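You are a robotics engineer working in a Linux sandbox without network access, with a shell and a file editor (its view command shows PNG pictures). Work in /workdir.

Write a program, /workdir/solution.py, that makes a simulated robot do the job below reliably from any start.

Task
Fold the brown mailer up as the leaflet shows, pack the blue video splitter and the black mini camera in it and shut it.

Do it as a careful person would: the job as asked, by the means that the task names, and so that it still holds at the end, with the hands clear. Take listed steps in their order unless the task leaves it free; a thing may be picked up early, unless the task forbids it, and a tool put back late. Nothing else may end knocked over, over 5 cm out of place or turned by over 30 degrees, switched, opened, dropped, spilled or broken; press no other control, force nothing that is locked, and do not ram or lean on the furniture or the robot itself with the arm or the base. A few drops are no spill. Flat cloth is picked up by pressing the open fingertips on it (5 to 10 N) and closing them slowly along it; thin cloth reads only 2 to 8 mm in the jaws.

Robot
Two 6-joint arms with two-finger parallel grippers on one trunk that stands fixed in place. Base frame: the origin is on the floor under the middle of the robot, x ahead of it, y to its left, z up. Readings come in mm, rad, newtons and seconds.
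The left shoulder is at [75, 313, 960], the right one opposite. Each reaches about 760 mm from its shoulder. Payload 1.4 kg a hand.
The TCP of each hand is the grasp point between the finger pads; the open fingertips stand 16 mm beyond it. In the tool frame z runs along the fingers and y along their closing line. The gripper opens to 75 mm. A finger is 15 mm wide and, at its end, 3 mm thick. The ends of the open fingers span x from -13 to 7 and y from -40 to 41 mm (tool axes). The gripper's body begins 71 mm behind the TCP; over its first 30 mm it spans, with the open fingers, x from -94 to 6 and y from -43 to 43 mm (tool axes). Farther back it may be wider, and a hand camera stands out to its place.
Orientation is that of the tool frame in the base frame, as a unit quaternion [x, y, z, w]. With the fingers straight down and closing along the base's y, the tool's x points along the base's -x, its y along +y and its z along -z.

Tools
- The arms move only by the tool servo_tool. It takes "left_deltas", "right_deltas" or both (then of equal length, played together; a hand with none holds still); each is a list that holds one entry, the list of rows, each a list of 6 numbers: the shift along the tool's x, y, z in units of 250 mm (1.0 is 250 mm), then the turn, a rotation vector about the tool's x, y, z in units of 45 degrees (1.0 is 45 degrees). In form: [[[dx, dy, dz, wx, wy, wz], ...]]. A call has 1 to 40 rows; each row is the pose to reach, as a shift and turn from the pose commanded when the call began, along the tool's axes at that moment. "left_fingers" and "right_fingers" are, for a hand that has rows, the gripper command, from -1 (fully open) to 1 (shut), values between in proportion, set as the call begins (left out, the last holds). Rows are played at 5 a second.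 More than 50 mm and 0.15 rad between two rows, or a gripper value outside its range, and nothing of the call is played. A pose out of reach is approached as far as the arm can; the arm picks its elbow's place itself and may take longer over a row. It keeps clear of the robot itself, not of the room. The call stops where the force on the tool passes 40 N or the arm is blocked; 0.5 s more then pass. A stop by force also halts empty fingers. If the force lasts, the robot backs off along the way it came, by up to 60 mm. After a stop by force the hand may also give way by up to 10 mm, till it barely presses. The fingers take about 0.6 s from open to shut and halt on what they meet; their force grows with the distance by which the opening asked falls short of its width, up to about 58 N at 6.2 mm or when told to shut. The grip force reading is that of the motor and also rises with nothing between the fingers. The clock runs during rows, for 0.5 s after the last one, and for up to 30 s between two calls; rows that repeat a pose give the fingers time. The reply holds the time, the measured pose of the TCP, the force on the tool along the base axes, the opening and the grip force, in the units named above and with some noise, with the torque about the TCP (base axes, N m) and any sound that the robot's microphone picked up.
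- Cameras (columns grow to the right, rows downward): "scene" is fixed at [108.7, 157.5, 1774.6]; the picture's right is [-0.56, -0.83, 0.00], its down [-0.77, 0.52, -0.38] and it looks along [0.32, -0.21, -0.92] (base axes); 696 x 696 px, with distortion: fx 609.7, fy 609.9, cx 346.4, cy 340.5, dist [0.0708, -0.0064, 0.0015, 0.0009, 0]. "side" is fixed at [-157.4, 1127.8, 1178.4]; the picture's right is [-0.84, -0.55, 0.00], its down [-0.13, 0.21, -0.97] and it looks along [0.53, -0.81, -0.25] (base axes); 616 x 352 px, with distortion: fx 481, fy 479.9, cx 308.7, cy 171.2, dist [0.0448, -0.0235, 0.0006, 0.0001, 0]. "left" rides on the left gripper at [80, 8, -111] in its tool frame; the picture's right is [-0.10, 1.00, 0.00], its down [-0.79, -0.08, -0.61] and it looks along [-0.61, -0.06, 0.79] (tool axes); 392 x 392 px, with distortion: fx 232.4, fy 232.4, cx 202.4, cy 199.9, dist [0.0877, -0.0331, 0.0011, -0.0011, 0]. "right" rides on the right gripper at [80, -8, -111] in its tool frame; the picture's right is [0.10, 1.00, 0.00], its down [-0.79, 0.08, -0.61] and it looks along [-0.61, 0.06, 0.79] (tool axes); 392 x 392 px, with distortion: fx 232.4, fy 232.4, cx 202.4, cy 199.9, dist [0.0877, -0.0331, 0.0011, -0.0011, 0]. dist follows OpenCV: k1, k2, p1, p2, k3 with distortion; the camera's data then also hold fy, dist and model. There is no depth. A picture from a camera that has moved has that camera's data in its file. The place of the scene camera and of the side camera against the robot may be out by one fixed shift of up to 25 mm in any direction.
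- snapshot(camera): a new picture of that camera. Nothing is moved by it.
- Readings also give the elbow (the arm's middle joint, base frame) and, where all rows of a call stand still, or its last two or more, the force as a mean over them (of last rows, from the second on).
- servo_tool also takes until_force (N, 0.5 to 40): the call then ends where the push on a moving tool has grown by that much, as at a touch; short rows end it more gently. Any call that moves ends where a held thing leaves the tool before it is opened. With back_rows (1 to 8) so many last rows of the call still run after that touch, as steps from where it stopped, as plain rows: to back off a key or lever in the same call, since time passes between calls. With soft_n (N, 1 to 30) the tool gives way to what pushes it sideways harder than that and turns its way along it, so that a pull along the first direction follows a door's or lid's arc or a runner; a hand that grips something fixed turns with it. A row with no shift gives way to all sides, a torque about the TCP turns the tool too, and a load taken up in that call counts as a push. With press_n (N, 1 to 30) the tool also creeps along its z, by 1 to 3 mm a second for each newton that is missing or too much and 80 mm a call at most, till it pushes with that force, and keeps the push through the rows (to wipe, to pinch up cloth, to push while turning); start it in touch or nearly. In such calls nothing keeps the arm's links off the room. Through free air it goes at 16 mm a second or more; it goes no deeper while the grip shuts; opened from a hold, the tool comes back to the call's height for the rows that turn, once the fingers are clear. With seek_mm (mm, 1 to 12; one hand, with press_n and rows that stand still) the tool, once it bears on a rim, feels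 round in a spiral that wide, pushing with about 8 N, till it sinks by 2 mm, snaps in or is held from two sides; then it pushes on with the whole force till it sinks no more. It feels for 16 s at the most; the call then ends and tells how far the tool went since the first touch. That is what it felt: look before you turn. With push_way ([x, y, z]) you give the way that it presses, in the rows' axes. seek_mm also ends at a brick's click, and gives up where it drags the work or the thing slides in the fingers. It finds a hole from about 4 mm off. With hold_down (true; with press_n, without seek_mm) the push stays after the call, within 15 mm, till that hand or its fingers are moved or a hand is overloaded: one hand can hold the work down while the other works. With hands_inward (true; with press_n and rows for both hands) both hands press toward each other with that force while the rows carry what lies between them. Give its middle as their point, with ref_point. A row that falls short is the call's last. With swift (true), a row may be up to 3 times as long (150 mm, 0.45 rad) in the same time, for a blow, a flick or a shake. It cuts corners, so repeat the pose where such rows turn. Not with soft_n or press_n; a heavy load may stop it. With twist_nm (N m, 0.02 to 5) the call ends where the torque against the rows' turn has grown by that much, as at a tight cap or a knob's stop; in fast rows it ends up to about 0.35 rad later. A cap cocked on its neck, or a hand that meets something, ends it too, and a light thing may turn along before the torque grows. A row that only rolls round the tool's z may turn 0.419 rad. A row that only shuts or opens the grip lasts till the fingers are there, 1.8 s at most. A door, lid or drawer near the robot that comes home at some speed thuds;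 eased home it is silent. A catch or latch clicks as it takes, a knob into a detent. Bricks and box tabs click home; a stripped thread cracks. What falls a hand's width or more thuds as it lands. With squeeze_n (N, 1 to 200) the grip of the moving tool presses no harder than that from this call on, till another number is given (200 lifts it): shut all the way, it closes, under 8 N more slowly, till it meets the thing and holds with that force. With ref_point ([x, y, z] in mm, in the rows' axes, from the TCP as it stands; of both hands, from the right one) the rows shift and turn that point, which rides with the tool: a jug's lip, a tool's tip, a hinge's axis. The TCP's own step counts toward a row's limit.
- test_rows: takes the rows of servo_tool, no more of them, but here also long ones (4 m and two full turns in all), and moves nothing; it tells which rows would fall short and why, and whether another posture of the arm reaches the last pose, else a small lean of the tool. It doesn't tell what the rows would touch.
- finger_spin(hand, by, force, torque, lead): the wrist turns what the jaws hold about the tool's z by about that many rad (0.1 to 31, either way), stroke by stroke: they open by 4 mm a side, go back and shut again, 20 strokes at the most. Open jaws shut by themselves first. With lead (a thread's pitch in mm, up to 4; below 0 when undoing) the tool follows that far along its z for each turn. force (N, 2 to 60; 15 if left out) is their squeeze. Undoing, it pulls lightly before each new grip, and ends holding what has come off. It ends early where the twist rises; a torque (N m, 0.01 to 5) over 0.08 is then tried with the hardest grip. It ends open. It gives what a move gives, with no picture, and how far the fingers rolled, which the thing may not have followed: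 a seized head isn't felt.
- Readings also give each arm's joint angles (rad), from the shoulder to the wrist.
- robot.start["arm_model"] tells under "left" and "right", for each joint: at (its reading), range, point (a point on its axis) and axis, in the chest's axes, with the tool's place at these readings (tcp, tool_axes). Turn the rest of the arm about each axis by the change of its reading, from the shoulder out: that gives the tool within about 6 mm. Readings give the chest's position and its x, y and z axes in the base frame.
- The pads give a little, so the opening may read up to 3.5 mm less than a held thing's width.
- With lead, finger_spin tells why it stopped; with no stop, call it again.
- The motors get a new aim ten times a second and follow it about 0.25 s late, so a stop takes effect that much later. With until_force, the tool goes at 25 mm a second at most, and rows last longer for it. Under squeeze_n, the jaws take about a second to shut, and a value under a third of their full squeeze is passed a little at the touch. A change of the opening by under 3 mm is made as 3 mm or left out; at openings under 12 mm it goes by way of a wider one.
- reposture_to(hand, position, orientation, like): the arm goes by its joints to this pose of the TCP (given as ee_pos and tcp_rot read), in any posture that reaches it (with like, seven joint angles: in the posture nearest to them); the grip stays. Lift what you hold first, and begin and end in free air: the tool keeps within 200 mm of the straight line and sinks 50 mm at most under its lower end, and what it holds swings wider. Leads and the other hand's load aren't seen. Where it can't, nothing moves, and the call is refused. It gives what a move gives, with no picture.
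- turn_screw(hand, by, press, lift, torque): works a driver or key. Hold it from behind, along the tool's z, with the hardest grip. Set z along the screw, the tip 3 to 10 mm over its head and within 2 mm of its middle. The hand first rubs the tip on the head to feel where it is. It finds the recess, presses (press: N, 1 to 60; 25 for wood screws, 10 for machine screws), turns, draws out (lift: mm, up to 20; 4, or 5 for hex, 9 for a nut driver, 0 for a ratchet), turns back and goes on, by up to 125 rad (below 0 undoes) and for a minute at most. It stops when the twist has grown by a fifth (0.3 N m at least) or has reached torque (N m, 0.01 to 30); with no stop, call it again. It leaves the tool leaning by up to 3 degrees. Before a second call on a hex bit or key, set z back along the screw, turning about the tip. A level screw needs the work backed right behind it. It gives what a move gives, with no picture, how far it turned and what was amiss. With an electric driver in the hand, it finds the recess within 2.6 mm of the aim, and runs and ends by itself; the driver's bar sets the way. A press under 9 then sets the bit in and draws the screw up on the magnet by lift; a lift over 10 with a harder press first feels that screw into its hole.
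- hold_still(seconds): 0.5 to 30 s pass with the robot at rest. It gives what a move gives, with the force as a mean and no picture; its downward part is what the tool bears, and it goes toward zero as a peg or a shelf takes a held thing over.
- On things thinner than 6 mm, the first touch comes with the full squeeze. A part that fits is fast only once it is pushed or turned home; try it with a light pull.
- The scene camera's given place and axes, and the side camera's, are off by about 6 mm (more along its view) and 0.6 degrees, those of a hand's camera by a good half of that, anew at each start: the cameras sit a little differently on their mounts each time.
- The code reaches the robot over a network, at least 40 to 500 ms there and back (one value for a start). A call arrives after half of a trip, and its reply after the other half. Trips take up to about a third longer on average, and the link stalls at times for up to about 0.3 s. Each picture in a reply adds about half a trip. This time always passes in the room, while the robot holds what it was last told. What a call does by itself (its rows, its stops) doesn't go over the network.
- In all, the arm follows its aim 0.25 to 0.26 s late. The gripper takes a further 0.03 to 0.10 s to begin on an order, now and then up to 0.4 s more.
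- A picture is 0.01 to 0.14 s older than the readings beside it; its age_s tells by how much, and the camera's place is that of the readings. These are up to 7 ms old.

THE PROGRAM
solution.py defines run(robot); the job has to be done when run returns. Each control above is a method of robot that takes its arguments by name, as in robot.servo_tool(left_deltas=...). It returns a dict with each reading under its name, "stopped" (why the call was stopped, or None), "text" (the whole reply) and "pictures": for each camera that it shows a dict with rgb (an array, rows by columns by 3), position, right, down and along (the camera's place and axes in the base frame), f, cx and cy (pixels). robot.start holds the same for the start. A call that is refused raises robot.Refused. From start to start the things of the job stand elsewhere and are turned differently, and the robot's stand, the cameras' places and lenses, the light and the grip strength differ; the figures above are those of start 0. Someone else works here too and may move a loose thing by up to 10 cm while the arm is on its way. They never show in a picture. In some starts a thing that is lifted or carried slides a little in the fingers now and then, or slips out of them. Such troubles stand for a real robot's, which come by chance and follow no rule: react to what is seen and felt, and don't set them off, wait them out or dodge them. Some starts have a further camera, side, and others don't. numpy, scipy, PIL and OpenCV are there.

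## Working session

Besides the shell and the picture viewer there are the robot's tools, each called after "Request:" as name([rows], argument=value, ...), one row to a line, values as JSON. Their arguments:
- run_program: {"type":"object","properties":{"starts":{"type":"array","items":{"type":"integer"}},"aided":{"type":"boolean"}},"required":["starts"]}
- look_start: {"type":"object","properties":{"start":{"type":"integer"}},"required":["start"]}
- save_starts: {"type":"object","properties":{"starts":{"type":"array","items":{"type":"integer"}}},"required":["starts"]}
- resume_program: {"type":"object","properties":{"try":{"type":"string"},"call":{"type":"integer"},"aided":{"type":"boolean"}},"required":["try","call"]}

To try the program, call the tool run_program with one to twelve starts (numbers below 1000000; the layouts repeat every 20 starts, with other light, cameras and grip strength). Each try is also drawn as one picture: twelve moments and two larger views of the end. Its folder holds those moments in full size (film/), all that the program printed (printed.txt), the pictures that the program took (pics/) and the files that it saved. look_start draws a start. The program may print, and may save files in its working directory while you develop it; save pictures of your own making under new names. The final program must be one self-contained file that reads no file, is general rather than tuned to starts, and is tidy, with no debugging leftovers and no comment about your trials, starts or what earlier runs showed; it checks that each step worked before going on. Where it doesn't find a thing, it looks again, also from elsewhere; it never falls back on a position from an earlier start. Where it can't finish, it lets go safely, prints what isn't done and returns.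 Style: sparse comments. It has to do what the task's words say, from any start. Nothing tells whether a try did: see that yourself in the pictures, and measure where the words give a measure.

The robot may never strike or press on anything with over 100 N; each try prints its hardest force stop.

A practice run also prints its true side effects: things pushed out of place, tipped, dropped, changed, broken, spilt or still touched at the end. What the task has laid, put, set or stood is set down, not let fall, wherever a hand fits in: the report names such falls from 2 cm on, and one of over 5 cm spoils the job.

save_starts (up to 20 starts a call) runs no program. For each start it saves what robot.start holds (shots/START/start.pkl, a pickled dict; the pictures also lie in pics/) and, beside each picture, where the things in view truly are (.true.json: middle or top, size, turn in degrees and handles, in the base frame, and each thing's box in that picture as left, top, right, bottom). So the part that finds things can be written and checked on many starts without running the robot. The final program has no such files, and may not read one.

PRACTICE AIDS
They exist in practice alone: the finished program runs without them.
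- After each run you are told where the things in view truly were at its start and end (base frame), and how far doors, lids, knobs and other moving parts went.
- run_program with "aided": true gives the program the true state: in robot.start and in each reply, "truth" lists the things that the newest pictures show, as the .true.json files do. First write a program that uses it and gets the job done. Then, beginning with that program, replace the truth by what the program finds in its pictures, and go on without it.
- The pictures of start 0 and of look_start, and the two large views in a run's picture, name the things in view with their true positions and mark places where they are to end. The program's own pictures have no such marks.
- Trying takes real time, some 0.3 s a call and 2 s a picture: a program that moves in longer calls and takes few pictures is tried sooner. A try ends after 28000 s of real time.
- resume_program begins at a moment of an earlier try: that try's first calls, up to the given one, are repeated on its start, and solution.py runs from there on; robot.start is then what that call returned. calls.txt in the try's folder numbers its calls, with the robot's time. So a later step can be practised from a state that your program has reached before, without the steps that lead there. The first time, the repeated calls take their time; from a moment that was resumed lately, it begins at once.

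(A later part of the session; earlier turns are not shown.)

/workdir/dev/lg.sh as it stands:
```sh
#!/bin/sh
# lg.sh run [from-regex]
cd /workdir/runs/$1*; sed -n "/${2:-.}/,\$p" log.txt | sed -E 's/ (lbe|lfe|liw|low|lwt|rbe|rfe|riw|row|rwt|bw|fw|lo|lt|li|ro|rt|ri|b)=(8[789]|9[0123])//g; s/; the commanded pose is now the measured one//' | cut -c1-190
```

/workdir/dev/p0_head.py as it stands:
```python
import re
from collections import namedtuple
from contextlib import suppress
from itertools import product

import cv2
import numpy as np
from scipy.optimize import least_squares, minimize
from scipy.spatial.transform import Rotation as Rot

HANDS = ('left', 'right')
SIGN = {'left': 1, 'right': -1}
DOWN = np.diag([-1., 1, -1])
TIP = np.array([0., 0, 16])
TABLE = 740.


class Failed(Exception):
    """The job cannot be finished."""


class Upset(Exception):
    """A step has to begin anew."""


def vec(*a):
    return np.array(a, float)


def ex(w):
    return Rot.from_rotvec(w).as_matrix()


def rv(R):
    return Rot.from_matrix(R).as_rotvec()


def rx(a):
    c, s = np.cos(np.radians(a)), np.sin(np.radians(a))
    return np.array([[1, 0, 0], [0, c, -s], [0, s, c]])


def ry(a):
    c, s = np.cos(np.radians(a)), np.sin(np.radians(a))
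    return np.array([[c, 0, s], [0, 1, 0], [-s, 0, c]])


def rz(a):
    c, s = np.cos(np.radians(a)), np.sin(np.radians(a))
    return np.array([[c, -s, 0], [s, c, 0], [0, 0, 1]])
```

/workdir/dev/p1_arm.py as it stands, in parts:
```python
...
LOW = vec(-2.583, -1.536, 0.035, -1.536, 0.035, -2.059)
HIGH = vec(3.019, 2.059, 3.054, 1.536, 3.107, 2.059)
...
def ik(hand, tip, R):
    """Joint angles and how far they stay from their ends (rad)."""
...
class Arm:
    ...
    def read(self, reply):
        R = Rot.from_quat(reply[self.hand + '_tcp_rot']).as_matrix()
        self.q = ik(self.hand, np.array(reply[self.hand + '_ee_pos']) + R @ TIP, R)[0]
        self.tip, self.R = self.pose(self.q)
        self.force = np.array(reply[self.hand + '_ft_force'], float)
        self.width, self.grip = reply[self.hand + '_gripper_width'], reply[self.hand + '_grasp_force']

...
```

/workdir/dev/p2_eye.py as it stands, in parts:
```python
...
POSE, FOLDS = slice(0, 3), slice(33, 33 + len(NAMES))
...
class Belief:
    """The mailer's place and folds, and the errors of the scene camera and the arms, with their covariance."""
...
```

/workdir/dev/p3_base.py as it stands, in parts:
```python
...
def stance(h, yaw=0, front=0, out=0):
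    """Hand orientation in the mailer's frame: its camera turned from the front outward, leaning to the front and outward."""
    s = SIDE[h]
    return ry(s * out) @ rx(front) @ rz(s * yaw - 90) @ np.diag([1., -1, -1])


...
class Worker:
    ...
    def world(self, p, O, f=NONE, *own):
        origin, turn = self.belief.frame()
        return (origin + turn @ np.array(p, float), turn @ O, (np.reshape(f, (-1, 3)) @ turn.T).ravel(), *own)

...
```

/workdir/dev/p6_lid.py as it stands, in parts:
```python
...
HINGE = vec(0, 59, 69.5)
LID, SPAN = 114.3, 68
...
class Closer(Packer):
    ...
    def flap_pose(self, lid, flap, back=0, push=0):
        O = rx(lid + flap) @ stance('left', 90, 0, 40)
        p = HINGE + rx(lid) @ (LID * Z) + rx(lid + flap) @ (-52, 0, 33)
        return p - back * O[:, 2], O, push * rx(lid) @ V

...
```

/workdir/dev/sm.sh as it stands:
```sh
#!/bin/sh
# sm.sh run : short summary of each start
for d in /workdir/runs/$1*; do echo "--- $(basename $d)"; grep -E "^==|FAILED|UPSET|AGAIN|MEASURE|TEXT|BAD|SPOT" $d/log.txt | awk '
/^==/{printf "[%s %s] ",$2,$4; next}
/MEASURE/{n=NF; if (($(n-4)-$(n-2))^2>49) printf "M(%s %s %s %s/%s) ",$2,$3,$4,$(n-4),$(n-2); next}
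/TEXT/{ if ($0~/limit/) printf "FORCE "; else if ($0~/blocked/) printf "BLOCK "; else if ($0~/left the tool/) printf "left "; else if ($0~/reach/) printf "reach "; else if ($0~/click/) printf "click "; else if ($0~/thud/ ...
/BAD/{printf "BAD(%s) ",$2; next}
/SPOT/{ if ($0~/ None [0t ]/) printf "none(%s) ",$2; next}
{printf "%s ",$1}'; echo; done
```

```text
truly, at the start (base frame, mm): brown mailer middle [325.0, 32.0, 741.0], turned -86.0 degrees; blue video splitter middle [462.0, -241.0, 750.0], turned 16.0 degrees; brown mailer inside top [329.0, 32.0, 743.0], turned -86.0 degrees; black mini camera middle [497.0, 252.0, 751.0], turned -82.0 degrees; folded work shorts middle [358.0, 478.0, 764.0], turned -89.0 degrees; folded work shorts middle [352.0, 469.0, 748.0], turned -91.0 degrees; brown mailer left inner wall middle [309.0, 248.0, 741.0], turned to 0.0 degrees (shut 90.0, open 0.0); top tool cabinet drawer middle [501.0, -700.0, 872.0], slid to 0.0 (shut 0.0, open 375.0); brown mailer right inner wall middle [341.0, -184.0, 741.0], turned to 0.0 degrees (shut 90.0, open 0.0); brown mailer left wall top middle [312.0, 211.0, 741.0], turned to 0.0 degrees (shut 90.0, open 0.0); second tool cabinet drawer middle [501.0, -700.0, 779.0], slid to 0.0 (shut 0.0, open 375.0); brown mailer right wall top middle [338.0, -148.0, 741.0], turned to 0.0 degrees (shut 90.0, open 0.0); brown mailer left outer wall middle [315.0, 174.0, 741.0], turned to -0.0 degrees (shut 90.0, open 0.0); brown mailer left front ear middle [224.0, 156.0, 741.0], turned to -0.0 degrees (shut 90.0, open 0.0); brown mailer right outer wall middle [335.0, -110.0, 741.0], turned to -0.0 degrees (shut 90.0, open 0.0); brown mailer right front ear middle [243.0, -106.0, 741.0], turned to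 -0.0 degrees (shut 90.0, open 0.0)
truly, at the end (base frame, mm): brown mailer middle [386.0, 16.0, 741.0], turned -91.0 degrees; blue video splitter middle [404.0, -6.0, 753.0], turned 90.0 degrees; brown mailer inside top [390.0, 16.0, 743.0], turned -91.0 degrees; black mini camera middle [402.0, 73.0, 754.0], turned 90.0 degrees; folded work shorts middle [358.0, 478.0, 764.0], turned -89.0 degrees; folded work shorts middle [352.0, 469.0, 748.0], turned -91.0 degrees; top tool cabinet drawer middle [501.0, -700.0, 872.0], slid to 0.0 (shut 0.0, open 375.0); second tool cabinet drawer middle [501.0, -700.0, 779.0], slid to 0.0 (shut 0.0, open 375.0); brown mailer left wall top middle [387.0, 122.0, 810.0], turned to 88.9 degrees (shut 90.0, open 0.0); brown mailer left front ear middle [354.0, 122.0, 774.0], turned to 89.6 degrees (shut 90.0, open 0.0)
truly, parts that move: brown mailer left inner wall turns from 90 (shut) to 0 (open) degrees: 0 at the start, 0 to 109.8 on the way, 90.4 at the end; top tool cabinet drawer slides from 0 (shut) to 375 (open) mm: 0 at the start, 0 to 0 on the way, 0 at the end; brown mailer right inner wall turns from 90 (shut) to 0 (open) degrees: 0 at the start, -0.1 to 111.8 on the way, 91.7 at the end; brown mailer left wall top turns from 90 (shut) to 0 (open) degrees: 0 at the start, 0 to 98 on the way, 88.9 at the end; second tool cabinet drawer slides from 0 (shut) to 375 (open) mm: 0 at the start, 0 to 0 on the way, 0 at the end; brown mailer right wall top turns from 90 (shut) to 0 (open) degrees: 0 at the start, -0.1 to 98.1 on the way, 87.8 at the end; brown mailer left outer wall turns from 90 (shut) to 0 (open) degrees: -0 at the start, -0 to 90.4 on the way, 89.6 at the end; brown mailer left front ear turns from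 90 (shut) to 0 (open) degrees: -0 at the start, -77.7 to 172 on the way, 89.6 at the end
The mailer is packed and shut.

start 307: the program ran to its end; ended at 587 s after 310 calls; force stops 1, the hardest at 40 N; side effects: none; picture: runs/043_start307/film.png
truly, at the start (base frame, mm): brown mailer middle [297.0, 14.0, 741.0], turned -108.0 degrees; blue video splitter middle [528.0, -193.0, 750.0], turned 146.0 degrees; brown mailer inside top [301.0, 13.0, 743.0], turned -108.0 degrees; black mini camera middle [570.0, 252.0, 751.0], turned -87.0 degrees; folded work shorts middle [358.0, 528.0, 764.0], turned -89.0 degrees; folded work shorts middle [352.0, 519.0, 748.0], turned -91.0 degrees; top tool cabinet drawer middle [501.0, -650.0, 872.0], slid to 0.0 (shut 0.0, open 375.0); brown mailer right inner wall middle [231.0, -192.0, 741.0], turned to 0.0 degrees (shut 90.0, open 0.0); brown mailer left inner wall middle [363.0, 220.0, 741.0], turned to 0.0 degrees (shut 90.0, open 0.0); second tool cabinet drawer middle [501.0, -650.0, 779.0], slid to 0.0 (shut 0.0, open 375.0); brown mailer left wall top middle [352.0, 185.0, 741.0], turned to 0.0 degrees (shut 90.0, open 0.0); brown mailer left front ear middle [250.0, 167.0, 741.0], turned to -0.0 degrees (shut 90.0, open 0.0); brown mailer right wall top middle [242.0, -157.0, 741.0], turned to 0.0 degrees (shut 90.0, open 0.0); brown mailer right back ear middle [344.0, -139.0, 741.0], turned to 0.0 degrees (shut 90.0, open 0.0); brown mailer left outer wall middle [341.0, 150.0, 741.0], turned to -0.0 degrees (shut 90.0, open 0.0); brown mailer right outer wall middle [254.0, -122.0, 741.0], turned to -0.0 degrees (shut 90.0, open 0.0)
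truly, at the end (base frame, mm): brown mailer middle [356.0, 63.0, 741.0], turned -88.0 degrees; blue video splitter middle [374.0, 40.0, 753.0], turned -87.0 degrees; brown mailer inside top [360.0, 63.0, 743.0], turned -88.0 degrees; black mini camera middle [371.0, 124.0, 754.0], turned -179.0 degrees; folded work shorts middle [358.0, 528.0, 764.0], turned -89.0 degrees; folded work shorts middle [352.0, 519.0, 748.0], turned -91.0 degrees; top tool cabinet drawer middle [501.0, -650.0, 872.0], slid to 0.0 (shut 0.0, open 375.0); brown mailer left wall top middle [353.0, 168.0, 810.0], turned to 88.0 degrees (shut 90.0, open 0.0); brown mailer left front ear middle [320.0, 167.0, 774.0], turned to 89.6 degrees (shut 90.0, open 0.0); brown mailer left outer wall middle [353.0, 172.0, 776.0], turned to 89.6 degrees (shut 90.0, open 0.0); brown mailer left inner wall middle [353.0, 165.0, 776.0], turned to 91.4 degrees (shut 90.0, open 0.0); brown mailer left lid wing middle [355.0, 161.0, 782.0], turned to 89.1 degrees (shut 90.0, open 0.0); second tool cabinet drawer middle [501.0, -650.0, 779.0], slid to 0.0 (shut 0.0, open 375.0); brown mailer left back ear middle [385.0, 169.0, 774.0], turned to 89.5 degrees (shut 90.0, open 0.0)
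truly, parts that move: top tool cabinet drawer slides from 0 (shut) to 375 (open) mm: 0 at the start, 0 to 0 on the way, 0 at the end; brown mailer right inner wall turns from 90 (shut) to 0 (open) degrees: 0 at the start, 0 to 109.5 on the way, 96 at the end; brown mailer left inner wall turns from 90 (shut) to 0 (open) degrees: 0 at the start, 0 to 107.8 on the way, 91.4 at the end; second tool cabinet drawer slides from 0 (shut) to 375 (open) mm: 0 at the start, 0 to 0 on the way, 0 at the end; brown mailer left wall top turns from 90 (shut) to 0 (open) degrees: 0 at the start, 0 to 97.9 on the way, 88 at the end; brown mailer left front ear turns from 90 (shut) to 0 (open) degrees: -0 at the start, -77.6 to 172 on the way, 89.6 at the end; brown mailer right wall top turns from 90 (shut) to 0 (open) degrees: 0 at the start, -0.1 to 98 on the way, 83.3 at the end; brown mailer right back ear turns from 90 (shut) to 0 (open) degrees: 0 at the start, 0 to 172 on the way, 89.5 at the end
The mailer is packed and shut.

start 308: the program ran to its end; ended at 744 s after 416 calls; force stops 0; side effects: none; picture: runs/043_start308/film.png
truly, at the start (base frame, mm): brown mailer middle [315.0, 52.0, 741.0], turned -102.0 degrees; blue video splitter middle [575.0, -218.0, 750.0], turned 172.0 degrees; brown mailer inside top [319.0, 51.0, 743.0], turned -102.0 degrees; black mini camera middle [561.0, 218.0, 751.0], turned 52.0 degrees; brown mailer left outer wall middle [345.0, 191.0, 741.0], turned to -0.0 degrees (shut 90.0, open 0.0); brown mailer left wall top middle [353.0, 228.0, 741.0], turned to 0.0 degrees (shut 90.0, open 0.0); brown mailer left inner wall middle [361.0, 264.0, 741.0], turned to 0.0 degrees (shut 90.0, open 0.0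); brown mailer left front ear middle [253.0, 200.0, 741.0], turned to -0.0 degrees (shut 90.0, open 0.0); brown mailer left back ear middle [432.0, 161.0, 741.0], turned to 0.0 degrees (shut 90.0, open 0.0); brown mailer front wall middle [224.0, 71.0, 741.0], turned to 0.0 degrees (shut 90.0, open 0.0); brown mailer back wall middle [406.0, 32.0, 741.0], turned to -0.0 degrees (shut 90.0, open 0.0); brown mailer left lid wing middle [521.0, 133.0, 741.0], turned to 0.0 degrees (shut 90.0, open 0.0); top tool cabinet drawer middle [501.0, -650.0, 872.0], slid to 0.0 (shut 0.0, open 375.0); brown mailer lid middle [495.0, 13.0, 741.0], turned to -0.0 degrees (shut 90.0, open 0.0); second tool cabinet drawer middle [501.0, -650.0, 779.0], slid to 0.0 (shut 0.0, open 375.0); brown mailer right front ear middle [198.0, -57.0, 741.0], turned to -0.0 degrees (shut 90.0, open 0.0)
truly, at the end (base frame, mm): brown mailer middle [268.0, 1.0, 741.0], turned -60.0 degrees; blue video splitter middle [294.0, -10.0, 753.0], turned -57.0 degrees; brown mailer inside top [271.0, 3.0, 743.0], turned -60.0 degrees; black mini camera middle [246.0, 62.0, 754.0], turned -59.0 degrees; brown mailer right lid wing middle [330.0, -77.0, 856.0], turned to 87.2 degrees (shut 90.0, open 0.0); brown mailer tuck flap middle [259.0, -4.0, 921.0], turned to 65.6 degrees (shut 90.0, open 0.0); brown mailer right wall top middle [320.0, -90.0, 809.0], turned to 94.4 degrees (shut 90.0, open 0.0); brown mailer right front ear middle [292.0, -107.0, 774.0], turned to 89.7 degrees (shut 90.0, open 0.0); brown mailer right outer wall middle [322.0, -93.0, 776.0], turned to 89.6 degrees (shut 90.0, open 0.0); folded work shorts middle [358.0, 528.0, 764.0], turned -89.0 degrees; brown mailer right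 inner wall middle [319.0, -87.0, 776.0], turned to 85.0 degrees (shut 90.0, open 0.0); folded work shorts middle [352.0, 519.0, 748.0], turned -91.0 degrees; brown mailer lid middle [302.0, 20.0, 864.0], turned to 18.3 degrees (shut 90.0, open 0.0); brown mailer right back ear middle [348.0, -74.0, 774.0], turned to 89.5 degrees (shut 90.0, open 0.0); brown mailer front wall middle [217.0, -29.0, 775.0], turned to 89.8 degrees (shut 90.0, open 0.0); brown mailer back wall middle [318.0, 30.0, 776.0], turned to 90.7 degrees (shut 90.0, open 0.0)
truly, parts that move: brown mailer left outer wall turns from 90 (shut) to 0 (open) degrees: -0 at the start, -0 to 90.4 on the way, 89.6 at the end; brown mailer left wall top turns from 90 (shut) to 0 (open) degrees: 0 at the start, 0 to 97.9 on the way, 90.5 at the end; brown mailer left inner wall turns from 90 (shut) to 0 (open) degrees: 0 at the start, 0 to 106.8 on the way, 84.6 at the end; brown mailer left front ear turns from 90 (shut) to 0 (open) degrees: -0 at the start, -77.6 to 172 on the way, 89.5 at the end; brown mailer left back ear turns from 90 (shut) to 0 (open) degrees: 0 at the start, 0 to 172 on the way, 89.5 at the end; brown mailer front wall turns from 90 (shut) to 0 (open) degrees: 0 at the start, 0 to 161.1 on the way, 89.8 at the end; brown mailer back wall turns from 90 (shut) to 0 (open) degrees: -0 at the start, -0.1 to 92.3 on the way, 90.7 at the end; brown mailer left lid wing turns from 90 (shut) to 0 (open) degrees: 0 at the start, -1.5 to 103 on the way, 25.2 at the end
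Stopped at: shut the lid. Not done: shut the lid

start 309: the program ran to its end; ended at 521 s after 301 calls; force stops 0; side effects: none; picture: runs/043_start309/film.png
truly, at the start (base frame, mm): brown mailer middle [308.0, -63.0, 741.0], turned -76.0 degrees; blue video splitter middle [556.0, -280.0, 750.0], turned -16.0 degrees; brown mailer inside top [312.0, -62.0, 743.0], turned -76.0 degrees; black mini camera middle [437.0, 182.0, 751.0], turned 137.0 degrees; folded work shorts middle [358.0, 428.0, 764.0], turned -89.0 degrees; folded work shorts middle [352.0, 419.0, 748.0], turned -91.0 degrees; brown mailer right inner wall middle [362.0, -273.0, 741.0], turned to 0.0 degrees (shut 90.0, open 0.0); top tool cabinet drawer middle [501.0, -750.0, 872.0], slid to 0.0 (shut 0.0, open 375.0); brown mailer right front ear middle [252.0, -213.0, 741.0], turned to -0.0 degrees (shut 90.0, open 0.0); brown mailer right wall top middle [353.0, -237.0, 741.0], turned to 0.0 degrees (shut 90.0, open 0.0); brown mailer left inner wall middle [254.0, 147.0, 741.0], turned to 0.0 degrees (shut 90.0, open 0.0); brown mailer right outer wall middle [344.0, -201.0, 741.0], turned to -0.0 degrees (shut 90.0, open 0.0); brown mailer left wall top middle [263.0, 111.0, 741.0], turned to 0.0 degrees (shut 90.0, open 0.0); second tool cabinet drawer middle [501.0, -750.0, 779.0], slid to 0.0 (shut 0.0, open 375.0); brown mailer left back ear middle [364.0, 87.0, 741.0], turned to 0.0 degrees (shut 90.0, open 0.0)
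truly, at the end (base frame, mm): brown mailer middle [372.0, -15.0, 741.0], turned -91.0 degrees; blue video splitter middle [389.0, -44.0, 753.0], turned 89.0 degrees; brown mailer inside top [376.0, -15.0, 743.0], turned -91.0 degrees; black mini camera middle [388.0, 45.0, 754.0], turned 88.0 degrees; folded work shorts middle [358.0, 428.0, 764.0], turned -89.0 degrees; folded work shorts middle [352.0, 419.0, 748.0], turned -91.0 degrees; top tool cabinet drawer middle [501.0, -750.0, 872.0], slid to 0.0 (shut 0.0, open 375.0); brown mailer right wall top middle [370.0, -120.0, 810.0], turned to 90.2 degrees (shut 90.0, open 0.0); brown mailer right front ear middle [337.0, -119.0, 774.0], turned to 89.6 degrees (shut 90.0, open 0.0)
truly, parts that move: brown mailer right inner wall turns from 90 (shut) to 0 (open) degrees: 0 at the start, 0 to 106.9 on the way, 90.2 at the end; top tool cabinet drawer slides from 0 (shut) to 375 (open) mm: 0 at the start, 0 to 0 on the way, 0 at the end; brown mailer right front ear turns from 90 (shut) to 0 (open) degrees: -0 at the start, -76.8 to 172 on the way, 89.6 at the end; brown mailer right wall top turns from 90 (shut) to 0 (open) degrees: 0 at the start, 0 to 98.1 on the way, 90.2 at the end; brown mailer left inner wall turns from 90 (shut) to 0 (open) degrees: 0 at the start, 0 to 104.5 on the way, 90.3 at the end; brown mailer right outer wall turns from 90 (shut) to 0 (open) degrees: -0 at the start, -0.1 to 90.4 on the way, 89.6 at the end; brown mailer left wall top turns from 90 (shut) to 0 (open) degrees: 0 at the start, 0 to 97.9 on the way, 88.9 at the end; second tool cabinet drawer slides from 0 (shut) to 375 (open) mm: 0 at the start, 0 to 0 on the way, 0 at the end
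The mailer is packed and shut.

start 310: the program ran to its end; ended at 528 s after 299 calls; force stops 0; side effects: none; picture: runs/043_start310/film.png
truly, at the start (base frame, mm): brown mailer middle [321.0, 24.0, 741.0], turned -92.0 degrees; blue video splitter middle [498.0, -166.0, 750.0], turned -2.0 degrees; brown mailer inside top [325.0, 24.0, 743.0], turned -92.0 degrees; black mini camera middle [540.0, 335.0, 751.0], turned -146.0 degrees; top tool cabinet drawer middle [501.0, -600.0, 872.0], slid to 0.0 (shut 0.0, open 375.0); folded work shorts middle [358.0, 578.0, 764.0], turned -89.0 degrees; folded work shorts middle [352.0, 569.0, 748.0], turned -91.0 degrees; brown mailer right inner wall middle [314.0, -192.0, 741.0], turned to 0.0 degrees (shut 90.0, open 0.0); second tool cabinet drawer middle [501.0, -600.0, 779.0], slid to 0.0 (shut 0.0, open 375.0); brown mailer right wall top middle [315.0, -155.0, 741.0], turned to 0.0 degrees (shut 90.0, open 0.0); brown mailer left inner wall middle [328.0, 241.0, 741.0], turned to 0.0 degrees (shut 90.0, open 0.0); brown mailer right outer wall middle [316.0, -118.0, 741.0], turned to -0.0 degrees (shut 90.0, open 0.0); third tool cabinet drawer middle [501.0, -600.0, 685.0], slid to 0.0 (shut 0.0, open 375.0); brown mailer right front ear middle [225.0, -104.0, 741.0], turned to -0.0 degrees (shut 90.0, open 0.0); brown mailer left wall top middle [327.0, 204.0, 741.0], turned to 0.0 degrees (shut 90.0, open 0.0); brown mailer right back ear middle [408.0, -110.0, 741.0], turned to 0.0 degrees (shut 90.0, open 0.0)
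truly, at the end (base frame, mm): brown mailer middle [380.0, 97.0, 741.0], turned -86.0 degrees; blue video splitter middle [402.0, 75.0, 753.0], turned 92.0 degrees; brown mailer inside top [384.0, 98.0, 743.0], turned -86.0 degrees; black mini camera middle [392.0, 157.0, 754.0], turned -3.0 degrees; folded work shorts middle [358.0, 578.0, 764.0], turned -89.0 degrees; folded work shorts middle [352.0, 569.0, 748.0], turned -91.0 degrees; top tool cabinet drawer middle [501.0, -600.0, 872.0], slid to 0.0 (shut 0.0, open 375.0); brown mailer left wall top middle [373.0, 202.0, 810.0], turned to 88.6 degrees (shut 90.0, open 0.0); brown mailer left front ear middle [340.0, 200.0, 774.0], turned to 89.5 degrees (shut 90.0, open 0.0); second tool cabinet drawer middle [501.0, -600.0, 779.0], slid to 0.0 (shut 0.0, open 375.0); brown mailer left outer wall middle [373.0, 206.0, 776.0], turned to 89.6 degrees (shut 90.0, open 0.0); brown mailer left inner wall middle [374.0, 199.0, 776.0], turned to 90.8 degrees (shut 90.0, open 0.0); brown mailer left lid wing middle [375.0, 195.0, 782.0], turned to 89.1 degrees (shut 90.0, open 0.0); brown mailer left back ear middle [405.0, 204.0, 774.0], turned to 89.5 degrees (shut 90.0, open 0.0)
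truly, parts that move: top tool cabinet drawer slides from 0 (shut) to 375 (open) mm: 0 at the start, 0 to 0 on the way, 0 at the end; brown mailer right inner wall turns from 90 (shut) to 0 (open) degrees: 0 at the start, 0 to 107.4 on the way, 89.6 at the end; second tool cabinet drawer slides from 0 (shut) to 375 (open) mm: 0 at the start, 0 to 0 on the way, 0 at the end; brown mailer right wall top turns from 90 (shut) to 0 (open) degrees: 0 at the start, 0 to 98 on the way, 90.8 at the end; brown mailer left inner wall turns from 90 (shut) to 0 (open) degrees: 0 at the start, 0 to 103.7 on the way, 90.8 at the end; brown mailer right outer wall turns from 90 (shut) to 0 (open) degrees: -0 at the start, -0 to 90.4 on the way, 89.6 at the end; third tool cabinet drawer slides from 0 (shut) to 375 (open) mm: 0 at the start, 0 to 0 on the way, 0 at the end; brown mailer right front ear turns from 90 (shut) to 0 (open) degrees: -0 at the start, -78 to 172 on the way, 89.5 at the end
The mailer is packed and shut.

start 311: the program ran to its end; ended at 500 s after 296 calls; force stops 0; side effects: none; picture: runs/043_start311/film.png
truly, at the start (base frame, mm): brown mailer middle [290.0, -87.0, 741.0], turned -80.0 degrees; blue video splitter middle [498.0, -282.0, 750.0], turned -8.0 degrees; brown mailer inside top [294.0, -86.0, 743.0], turned -80.0 degrees; black mini camera middle [403.0, 159.0, 751.0], turned 109.0 degrees; folded work shorts middle [358.0, 428.0, 764.0], turned -89.0 degrees; folded work shorts middle [352.0, 419.0, 748.0], turned -91.0 degrees; top tool cabinet drawer middle [501.0, -750.0, 872.0], slid to 0.0 (shut 0.0, open 375.0); second tool cabinet drawer middle [501.0, -750.0, 779.0], slid to 0.0 (shut 0.0,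 open 375.0); brown mailer left inner wall middle [251.0, 126.0, 741.0], turned to 0.0 degrees (shut 90.0, open 0.0); brown mailer right inner wall middle [329.0, -300.0, 741.0], turned to 0.0 degrees (shut 90.0, open 0.0); brown mailer left wall top middle [257.0, 90.0, 741.0], turned to 0.0 degrees (shut 90.0, open 0.0); brown mailer right wall top middle [323.0, -264.0, 741.0], turned to 0.0 degrees (shut 90.0, open 0.0); third tool cabinet drawer middle [501.0, -750.0, 685.0], slid to 0.0 (shut 0.0, open 375.0); brown mailer left back ear middle [356.0, 59.0, 741.0], turned to 0.0 degrees (shut 90.0, open 0.0); brown mailer right front ear middle [224.0, -233.0, 741.0], turned to -0.0 degrees (shut 90.0, open 0.0); brown mailer left outer wall middle [264.0, 53.0, 741.0], turned to -0.0 degrees (shut 90.0, open 0.0)
truly, at the end (base frame, mm): brown mailer middle [420.0, 1.0, 741.0], turned -98.0 degrees; blue video splitter middle [441.0, -30.0, 753.0], turned 88.0 degrees; brown mailer inside top [424.0, 0.0, 743.0], turned -98.0 degrees; black mini camera middle [446.0, 60.0, 754.0], turned 81.0 degrees; folded work shorts middle [358.0, 428.0, 764.0], turned -89.0 degrees; folded work shorts middle [352.0, 419.0, 748.0], turned -91.0 degrees; top tool cabinet drawer middle [501.0, -750.0, 872.0], slid to 0.0 (shut 0.0, open 375.0)
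truly, parts that move: top tool cabinet drawer slides from 0 (shut) to 375 (open) mm: 0 at the start, 0 to 0 on the way, 0 at the end; second tool cabinet drawer slides from 0 (shut) to 375 (open) mm: 0 at the start, 0 to 0 on the way, 0 at the end; brown mailer left inner wall turns from 90 (shut) to 0 (open) degrees: 0 at the start, 0 to 106.4 on the way, 91 at the end; brown mailer right inner wall turns from 90 (shut) to 0 (open) degrees: 0 at the start, 0 to 105.7 on the way, 91.5 at the end; brown mailer left wall top turns from 90 (shut) to 0 (open) degrees: 0 at the start, 0 to 98 on the way, 88.4 at the end; brown mailer right wall top turns from 90 (shut) to 0 (open) degrees: 0 at the start, 0 to 98.2 on the way, 87.9 at the end; third tool cabinet drawer slides from 0 (shut) to 375 (open) mm: 0 at the start, 0 to 0 on the way, 0 at the end; brown mailer left back ear turns from 90 (shut) to 0 (open) degrees: 0 at the start, 0 to 172 on the way, 89.5 at the end
Stopped at: fold the flap. Not done: fold the flap, tuck the wings in, shut the lid
```

```bash
cd /workdir/dev; sh sm.sh 043
```

```text
--- 043_start300
[survey 0] [clearC 10] AGAIN [clearS 29] AGAIN [earR 44] [earL 57] [square 69] [front 102] [fears 112] [hold 136] [sides 158] M(left left outer 24/nan) click M(right right outer 24/nan) click [splitter 206] none(scene) [camera 223] none(scene) AGAIN none(scene) [wings 252] [flap 271] UPSET reach AGAIN UPSET reach AGAIN reach FAILED [fail 304] UPSET [end 311] 
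--- 043_start301
[survey 0] [clearC 10] [clearS 15] [earR 16] [earL 29] [square 41] [front 74] [fears 84] [hold 108] [sides 133] M(left left outer 24/nan) click M(right right outer 24/nan) click BLOCK [splitter 182] none(scene) [camera 199] none(scene) AGAIN none(scene) [wings 231] [flap 250] [tuckw 263] BAD(left) BAD(right) BAD(right) [shut 278] AGAIN M(scene lid 89 89/nan) [end 304] 
--- 043_start302
[survey 0] [clearC 10] [clearS 15] AGAIN [earR 27] [earL 40] [square 52] [front 85] [fears 95] [hold 119] [sides 141] M(left left outer 24/nan) click M(right right outer 22/nan) click BLOCK [splitter 190] none(scene) [camera 207] none(scene) [wings 224] [flap 243] [tuckw 256] [shut 269] AGAIN M(scene lid 89 89/nan) [end 295] 
--- 043_start303
[survey 0] [clearC 10] [clearS 15] [earR 16] [earL 29] [square 41] [front 74] [fears 84] [hold 108] [sides 130] M(left left outer 24/nan) click M(right right outer 24/nan) click BLOCK [splitter 179] none(scene) left AGAIN none(scene) [camera 208] none(scene) [wings 225] [flap 244] [tuckw 257] BAD(right) BAD(right) [shut 272] AGAIN M(scene lid 88 88/nan) [end 298] 
--- 043_start304
[survey 0] [clearC 10] AGAIN [clearS 29] [earR 30] [earL 43] [square 55] [front 95] [fears 105] [hold 129] [sides 151] M(left left outer 24/nan) click M(right right outer 23/nan) click [splitter 199] none(scene) AGAIN none(scene) BAD(right) [camera 234] none(scene) [wings 251] [flap 270] [tuckw 283] BAD(left) BAD(left) [shut 298] AGAIN M(scene lid 87 87/nan) [end 324] 
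--- 043_start305
[survey 0] [clearC 10] AGAIN [clearS 29] [earR 30] [earL 43] [square 55] [front 88] [fears 98] [hold 122] [sides 144] M(left left outer 23/nan) click M(right right outer 23/nan) click [splitter 192] none(scene) [camera 209] none(scene) [wings 226] [flap 245] BAD(right) [tuckw 259] BAD(left) [shut 272] AGAIN M(scene lid 90 90/nan) [end 298] 
--- 043_start306
[survey 0] [clearC 10] [clearS 15] AGAIN [earR 30] [earL 43] [square 55] [front 88] [fears 98] [hold 122] [sides 141] M(left left outer 24/nan) click M(right right outer 24/nan) click [splitter 189] none(scene) [camera 206] none(scene) [wings 223] [flap 242] [tuckw 255] BAD(right) BAD(right) [shut 270] AGAIN M(scene lid 88 88/nan) [end 296] 
--- 043_start307
[survey 0] [clearC 10] [clearS 15] AGAIN [earR 30] [earL 43] [square 56] [front 89] [fears 99] [hold 123] [sides 145] M(left left outer 24/nan) click M(right right outer 24/nan) FORCE [splitter 193] none(scene) [camera 210] none(scene) AGAIN none(scene) [wings 239] [flap 258] [tuckw 271] [shut 284] AGAIN M(scene lid 89 89/nan) [end 310] 
--- 043_start308
[survey 0] [clearC 10] AGAIN [clearS 29] [earR 30] [earL 43] [square 55] [front 88] [fears 98] [hold 122] [sides 144] M(left left outer 24/nan) click M(right right outer 24/nan) click reach [splitter 192] reach none(scene) reach reach [camera 212] reach none(scene) reach [wings 233] [flap 251] [tuckw 264] M(left lid 34 34/23) M(right lid 33 33/23) [shut 277] AGAIN AGAIN AGAIN AGAIN AGAIN AGAIN reach FAILED [fail 409] UPSET reach [end 416] 
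--- 043_start309
[survey 0] [clearC 10] AGAIN [clearS 33] [earR 34] [earL 47] [square 59] [front 92] [fears 102] [hold 126] [sides 148] M(left left outer 24/nan) click M(right right outer 24/nan) click [splitter 196] none(scene) [camera 213] none(scene) [wings 230] [flap 249] [tuckw 262] [shut 275] AGAIN M(scene lid 88 88/nan) [end 301] 
--- 043_start310
[survey 0] [clearC 10] [clearS 15] AGAIN [earR 30] [earL 43] [square 55] [front 88] [fears 98] [hold 122] [sides 144] M(left left outer 24/nan) click M(right right outer 22/nan) click [splitter 192] none(scene) [camera 209] none(scene) [wings 226] [flap 245] [tuckw 258] BAD(left) BAD(left) [shut 273] AGAIN M(scene lid 88 88/nan) [end 299] 
--- 043_start311
[survey 0] [clearC 10] AGAIN [clearS 29] AGAIN [earR 44] [earL 57] [square 69] [front 102] [fears 112] [hold 136] [sides 158] M(left left outer 24/nan) click M(right right outer 25/nan) click [splitter 206] none(scene) [camera 223] none(scene) [wings 240] [flap 259] reach UPSET reach AGAIN UPSET AGAIN BAD(right) reach reach FAILED [fail 289] UPSET reach [end 296] 
```

```bash
cd /workdir/dev && sh lg.sh 043_start300 "== flap" | sed '/FAILED/q' | sed -E 's/ (lwt|rwt|liw|lo|ro|lt|li|rfe|rbe|lfe|lbe|f|b)=[0-9]+//g' | cut -c1-200; sh lg.sh 043_start311 "== flap" | sed '/FAILED/q' | sed -E 's/ (lwt|rwt|liw|lo|ro|lt|li|rfe|rbe|lfe|lbe|f|b)=[0-9]+//g' | cut -c1-200
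```

```text
== flap call 271 wall 1296
route:11 #272 562s R 102,-26,104 e-3,-2,-1 F3,-0,-0 w45/0 l=-1 llw=53 rlw=52 @397,102,-90
  see right OK 109 163 pose 397.3,107.3,-89.1 moved -2.4,2.5,0.9 lw=56 rw=55
crease_fla:4 #274 564s R 104,-10,48 e-1,-2,-2 F-0,-0,2 w45/0 l=-1 llw=53 rlw=52 @397,102,-90
crease_fla:5 #275 566s R 104,-9,47 e-1,-1,-3 F-0,-1,3 w9/58 l=-1 llw=53 rlw=52 @397,104,-91
crease_fla:6 #276 567s R 104,-11,46 e-1,-3,-4 F0,1,7 w9/58 l=-1 llw=53 rlw=52 @397,104,-90
route:11 #277 570s L -92,87,267 e2,23,1 F-0,-5,-2 w50/0 l=-1 llw=53 rlw=52 @397,104,-90
crease_fla:9 #278 572s L -69,44,240 e-17,-18,23 F-3,-0,3 w50/0 l=-3 llw=53 rlw=52 @397,104,-91
crease_fla:10 #279 574s L -56,35,228 e-4,-28,11 F-0,-0,0 w0/45 l=-1 llw=52 rlw=52 @397,104,-91
crease_fla:10 #280 576s L -55,34,228 e-3,-28,11 F-1,-1,-0 w40/0 l=-1 llw=52 rlw=52 @397,104,-91
  UPSET ('left', 'right')
back_off:5 #281 578s L -58,9,231 e-3,-25,3 F-1,2,0 w48/0 | R 105,-14,45 e1,-3,-1 F1,-1,-1 w30/0 l=-1 llw=52 rlw=52 @397,104,-91
   TEXT ['left hand out of reach, approached as far as the arm can: row 2 (row 2: joint 4 at its end (1 is at the shoulder); short by 11.0 mm and 0.017 rad)']
back_off:6 #282 579s L -68,14,249 e5,-23,-2 F1,-4,-2 w48/0 | R 104,-34,67 e-0,-3,-1 F-1,1,-2 w30/0 l=-1 llw=52 rlw=52 @397,104,-91
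back_off:7 #283 581s L -75,66,271 e-1,30,0 F0,-4,-2 w48/0 | R 104,-33,140 e-1,-2,-0 F-1,1,-1 w30/0 l=-1 llw=52 rlw=52 @397,104,-91
  AGAIN flap
route:11 #284 583s R 107,-27,103 e2,-3,-2 F-1,0,1 w45/0 l=-1 llw=52 rlw=52 @397,104,-91
  see right OK 121 179 pose 397.3,106.8,-88.9 moved 0.0,-0.4,0.2 lw=56 rw=55
crease_fla:4 #286 585s R 106,-10,49 e1,-2,-1 F-1,-1,2 w45/0 l=-1 llw=52 rlw=52 @397,104,-91
crease_fla:5 #287 587s R 105,-9,49 e-0,-1,-1 F-1,-0,2 w9/58 l=-1 llw=52 rlw=52 @397,102,-90
crease_fla:6 #288 588s R 105,-10,47 e0,-2,-3 F-3,0,11 w9/58 l=-1 llw=52 rlw=52 @397,102,-90
route:11 #289 594s L -97,89,264 e-3,25,-3 F-0,-4,-2 w51/0 l=-1 llw=52 rlw=52 @397,102,-90
crease_fla:9 #290 595s L -71,52,245 e-19,-10,28 F-7,2,9 w51/0 l=-4 llw=52 rlw=52 @397,102,-90
crease_fla:10 #291 598s L -54,39,226 e-2,-23,9 F-1,2,1 w0/43 l=1 llw=52 rlw=52 @397,102,-90
crease_fla:10 #292 599s L -53,39,226 e-1,-24,9 F0,1,1 w40/0 l=-3 llw=52 rlw=52 @397,102,-90
  UPSET ('left', 'right')
back_off:5 #293 601s L -56,14,228 e-2,-25,3 F-0,-1,-2 w48/0 | R 107,-13,46 e1,-3,-2 F1,-1,-0 w30/0 l=-1 llw=52 rlw=52 @397,102,-90
   TEXT ['left hand out of reach, approached as far as the arm can: row 2 (row 2: joint 4 at its end (1 is at the shoulder); short by 9.0 mm and 0.0 rad)']
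back_off:6 #294 602s L -69,17,249 e3,-24,-0 F0,-3,-2 w48/0 | R 104,-30,72 e-1,-0,2 F-2,2,-1 w30/0 l=-1 llw=52 rlw=52 @397,102,-90
back_off:7 #295 604s L -72,68,266 e1,26,-3 F1,-4,-1 w48/0 | R 104,-32,140 e-2,-2,-0 F-0,1,-2 w30/0 l=-1 llw=52 rlw=52 @397,102,-90
  AGAIN flap
route:11 #296 606s R 102,-27,103 e-3,-2,-2 F-0,-1,1 w45/0 l=-1 llw=52 rlw=52 @397,102,-90
  see right OK 159 211 pose 399.2,106.3,-89.3 moved 1.9,-0.5,-0.4 lw=56 rw=55
crease_fla:4 #298 608s R 106,-10,51 e1,-2,1 F1,-1,2 w45/0 l=-1 llw=52 rlw=52 @397,102,-90
crease_fla:5 #299 610s R 106,-11,49 e1,-3,-1 F1,-1,1 w9/58 l=-1 llw=52 riw=94 rlw=52 @397,101,-90
crease_fla:6 #300 611s R 106,-12,48 e1,-4,-2 F0,-1,10 w9/58 l=-1 llw=52 riw=94 rlw=52 @397,101,-90
route:11 #301 612s L -94,97,264 e-0,32,-2 F0,-4,-3 w51/0 l=-1 llw=52 riw=94 rlw=52 @397,101,-90
   TEXT ['left hand out of reach, approached as far as the arm can: row 2 (row 2: joint 4 at its end (1 is at the shoulder); short by 20.0 mm and 0.07 rad)']
crease_fla:9 #302 614s L -85,59,255 e-33,-4,38 F-1,7,3 w51/0 l=-1 llw=52 riw=94 rlw=52 @397,101,-90
crease_fla:10 #303 616s L -49,56,224 e3,-7,7 F-0,2,2 w0/42 l=-2 llw=52 riw=94 rlw=52 @397,101,-90
crease_fla:10 #304 617s L -50,55,223 e2,-8,6 F-0,2,1 w40/0 l=-7 llw=52 riw=94 rlw=52 @397,101,-90
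FAILED
== flap call 259 wall 1090
route:11 #260 448s R 105,-25,103 e0,-1,-2 F2,-2,-0 w45/0 l=-1 llw=52 rlw=52 @421,-8,-96
  see right OK 138 186 pose 413.8,4.0,-93.7 moved -3.1,-0.3,0.5 lw=55 rw=55 ri=95
crease_fla:4 #262 450s R 106,-7,47 e1,1,-3 F-0,1,2 w45/0 l=-1 llw=52 rlw=52 @421,-8,-96
crease_fla:5 #263 452s R 106,-7,47 e1,1,-3 F-1,-0,3 w9/55 l=-1 llw=52 rlw=52 @421,-8,-96
crease_fla:6 #264 453s R 106,-9,46 e1,-1,-4 F-1,0,10 w9/55 l=-1 llw=52 rlw=52 @421,-8,-96
route:11 #265 455s L -87,100,277 e7,36,10 F-1,-9,-5 w50/0 l=-1 llw=52 rlw=52 @421,-8,-96
   TEXT ['left hand out of reach, approached as far as the arm can: row 2 (row 2: joint 4 at its end (1 is at the shoulder); short by 8.0 mm and 0.052 rad)']
crease_fla:9 #266 456s L -82,58,254 e-30,-5,37 F2,7,1 w50/0 l=-1 llw=52 rlw=52 @421,-8,-96
crease_fla:10 #267 457s L -76,46,240 e-24,-17,23 F-5,4,9 w0/42 l=5 llw=52 rlw=47 @421,-8,-96
crease_fla:10 #268 459s L -76,44,241 e-24,-18,25 F-5,2,8 w40/0 l=-1 llw=52 rlw=47 @421,-8,-96
  UPSET ('left', 'right')
back_off:5 #269 460s L -80,19,239 e-5,-25,-3 F0,2,-0 w48/0 | R 110,-13,38 e4,-5,-8 F1,0,-1 w30/0 l=1 llw=52 rlw=47 @421,-11,-97
back_off:6 #270 461s L -94,41,266 e0,-4,1 F-1,-9,-6 w48/0 | R 106,-28,68 e-1,0,-0 F-2,3,-3 w30/0 l=0 llw=52 rlw=47 @421,-11,-97
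   TEXT ['left hand out of reach, approached as far as the arm can: row 1 (row 1: joint 4 at its end (1 is at the shoulder); short by 13.0 mm and 0.035 rad)']
back_off:7 #271 462s L -90,59,282 e4,15,-3 F1,2,1 w48/0 | R 104,-27,94 e-2,1,-46 F1,-0,-2 w30/0 l=0 llw=52 rlw=47 @421,-11,-97
  AGAIN flap
route:11 #272 463s R 104,-24,53 e-1,0,-52 F-0,0,1 w45/0 l=0 llw=52 rlw=47 @421,-11,-97
  see right OK 77 91 pose 413.0,0.9,-94.0 moved -0.8,-3.1,-0.3 lw=55 rw=55 ri=95
crease_fla:4 #274 465s R 108,-8,103 e3,0,53 F0,-2,1 w45/0 l=0 llw=52 rlw=47 @421,-11,-97
crease_fla:5 #275 467s R 108,-8,102 e3,0,52 F-0,-1,0 w0/39 l=0 llw=52 rlw=47 @421,-11,-97
crease_fla:5 #276 468s R 108,-8,101 e3,-0,51 F0,-1,1 w40/0 l=0 llw=52 rlw=47 @421,-11,-97
  UPSET ('left', 'right')
back_off:5 #277 470s L -94,60,282 e-0,-0,-0 F0,-1,-2 w56/0 | R 109,-8,152 e1,0,51 F-1,0,-1 w48/0 l=0 llw=52 rlw=47 @421,-11,-97
back_off:6 #278 471s L -106,115,313 e7,56,8 F1,-8,-7 w56/0 | R 111,-31,174 e3,-2,51 F0,0,-0 w48/0 l=0 llw=52 rlw=47 @421,-11,-97
back_off:7 #279 472s L -101,143,334 e12,85,9 F-0,-8,-9 w56/0 | R 108,-28,199 e-0,0,56 F0,-1,-2 w48/0 l=0 llw=52 rlw=47 @421,-11,-97
  AGAIN flap
route:11 #280 474s R 107,-25,158 e2,-0,53 F-1,-0,2 w45/0 l=0 llw=52 rlw=47 @421,-11,-97
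  see right BAD 118 203 pose 413.0,0.9,-94.0 moved 0.0,0.0,0.0 lw=55 rw=55 ri=95
  see scene OK 241 321 pose 413.0,-0.5,-95.3 moved -0.0,-1.4,-1.3 lw=53 rw=55 ri=95
crease_fla:4 #283 477s R 94,2,16 e-11,10,-34 F3,-3,11 w45/0 l=-0 rlw=46 @421,-11,-97
crease_fla:5 #284 479s R 98,3,16 e-7,11,-34 F2,-2,11 w9/55 l=0 rlw=46 @419,-5,-94 tilt 1
crease_fla:6 #285 480s R 99,2,15 e-6,10,-35 F4,-4,21 w9/55 l=0 rlw=46 @419,-5,-94
   TEXT ['left hand out of reach, approached as far as the arm can: row 3 (row 3: joint 4 at its end (1 is at the shoulder); short by 19.0 mm and 0.087 rad)']
route:11 #286 481s L -124,77,300 e-30,14,34 F2,8,0 w50/0 l=0 rlw=46 @420,-5,-94
   TEXT ['left hand out of reach, approached as far as the arm can: row 3 (row 3: joint 4 at its end (1 is at the shoulder); short by 8.0 mm and 0.035 rad)']
crease_fla:9 #287 482s L -61,5,240 e-9,-58,23 F1,-0,-0 w50/0 l=0 llw=52 rlw=46 @420,-5,-94
crease_fla:10 #288 484s L -57,36,216 e-5,-26,-1 F1,0,0 w0/43 l=0 llw=52 rlw=46 @420,-5,-95
crease_fla:10 #289 485s L -58,35,216 e-6,-27,-1 F-1,-4,-2 w40/0 l=-5 llw=52 rlw=46 @420,-5,-95
FAILED
```

```bash
cd /workdir/dev && cat > rm.py <<'E'
exec(''.join(open('/workdir/dev/'+f).read() for f in 'p0_head.py p1_arm.py p2_eye.py p3_base.py p4_fold.py p5_pack.py p6_lid.py'.split()))
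np.set_printoptions(precision=2,suppress=True,linewidth=200)
J=Closer.__new__(Closer); J.belief=Belief()
def worst(h,p,O,X=(375,400,425),Y=(-15,45,105),A=(-97,-90,-83)):
    o=[]
    for x in X:
        w=(9,)
        for y,a in product(Y,A):
            J.belief.x[POSE]=x,y,a; q,m=ik(h,*J.world(p,O)[:2]); k=np.minimum(q-LOW,HIGH-q).argmin(); w=min(w,(m,k+1,y,a))
        o.append('%5.2f j%d y%d a%d'%w)
    return ' | '.join(o)
if __name__=='__main__':
    for lean in (0,12,20,28):
        for out in (40,30):
            for back in (0,65):
                O=rx(lean)@stance('left',90,0,out); p=HINGE+LID*Z+(-52,0,33)
                print(lean,out,back,worst('left',p-back*O[:,2],O))
    for a in ((0,20),(-4,40),(-12,60),(-20,80),(-28,100),(-33,113),(0,54,60)): print(a,worst('left',*J.flap_pose(*a)[:2]))
E
python3 rm.py; for s in 301 302 303 304 305 306 307 308 309 310; do grep -A8 "== flap" ../runs/043_start$s/log.txt | grep "route.* L" | cut -c1-60; done
```

```text
0 40 0  0.23 j4 y105 a-97 |  0.16 j4 y105 a-97 |  0.07 j4 y105 a-97
0 40 65 -0.09 j4 y105 a-97 | -0.18 j4 y105 a-97 | -0.44 j4 y105 a-97
0 30 0  0.21 j4 y105 a-97 |  0.14 j4 y105 a-97 | -0.11 j4 y-15 a-97
0 30 65 -0.09 j4 y105 a-97 | -0.25 j4 y-15 a-97 | -0.99 j4 y-15 a-97
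12 40 0  0.54 j4 y105 a-97 |  0.50 j4 y105 a-97 |  0.45 j4 y105 a-97
12 40 65  0.25 j4 y105 a-97 |  0.21 j4 y105 a-97 |  0.16 j4 y105 a-97
12 30 0  0.53 j4 y105 a-97 |  0.49 j4 y105 a-97 |  0.44 j4 y105 a-97
12 30 65  0.27 j4 y105 a-97 |  0.23 j4 y105 a-97 |  0.18 j4 y105 a-97
20 40 0  0.56 j6 y105 a-97 |  0.54 j6 y105 a-97 |  0.53 j6 y105 a-97
20 40 65  0.40 j6 y105 a-97 |  0.40 j6 y105 a-97 |  0.39 j6 y105 a-97
20 30 0  0.65 j6 y105 a-97 |  0.63 j6 y105 a-97 |  0.61 j6 y105 a-97
20 30 65  0.49 j4 y105 a-97 |  0.47 j4 y105 a-97 |  0.44 j4 y105 a-97
28 40 0  0.56 j6 y105 a-97 |  0.54 j6 y105 a-97 |  0.53 j6 y105 a-97
28 40 65  0.40 j6 y105 a-97 |  0.39 j6 y105 a-97 |  0.39 j6 y105 a-97
28 30 0  0.64 j6 y105 a-97 |  0.63 j6 y105 a-97 |  0.61 j6 y105 a-97
28 30 65  0.55 j6 y105 a-97 |  0.54 j6 y105 a-97 |  0.52 j6 y105 a-97
(0, 20)  0.56 j6 y105 a-97 |  0.55 j6 y105 a-97 |  0.53 j6 y105 a-97
(-4, 40)  0.56 j6 y105 a-97 |  0.54 j6 y105 a-97 |  0.53 j6 y105 a-97
(-12, 60)  0.51 j3 y105 a-83 |  0.54 j6 y105 a-97 |  0.52 j6 y105 a-97
(-20, 80)  0.34 j3 y105 a-83 |  0.43 j3 y105 a-83 |  0.52 j6 y105 a-97
(-28, 100)  0.23 j3 y105 a-83 |  0.33 j3 y105 a-83 |  0.43 j3 y105 a-83
(-33, 113) -0.01 j4 y105 a-83 |  0.06 j4 y105 a-83 |  0.13 j4 y105 a-83
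(0, 54, 60)  0.31 j3 y105 a-83 |  0.37 j3 y105 a-83 |  0.40 j6 y105 a-97
route:11 #256 481s L -95,62,268 e-1,-2,1 F-1,-4,-2 w50/0 bw=
route:11 #249 482s L -94,57,265 e-0,-3,-2 F0,-3,-2 w50/0 bw=
route:11 #250 435s L -94,70,267 e0,4,1 F-0,-2,-1 w50/0 bw=90
route:11 #276 475s L -94,66,265 e-0,1,-2 F-1,-3,-2 w50/0 bw=
route:11 #252 451s L -93,77,265 e1,14,-1 F-1,-3,-1 w50/0 bw=
route:11 #248 453s L -93,69,266 e1,6,-1 F-1,-7,-3 w50/0 bw=9
route:11 #264 495s L -94,63,265 e-1,-1,-1 F-0,-4,-2 w50/0 bw
route:11 #257 463s L -93,85,267 e1,24,1 F-0,-5,-2 w50/0 bw=9
route:11 #255 437s L -94,62,265 e-0,-2,-1 F-2,-5,-3 w50/0 bw
route:11 #251 441s L -92,70,264 e1,9,-2 F-1,-4,-2 w50/0 bw=9
```

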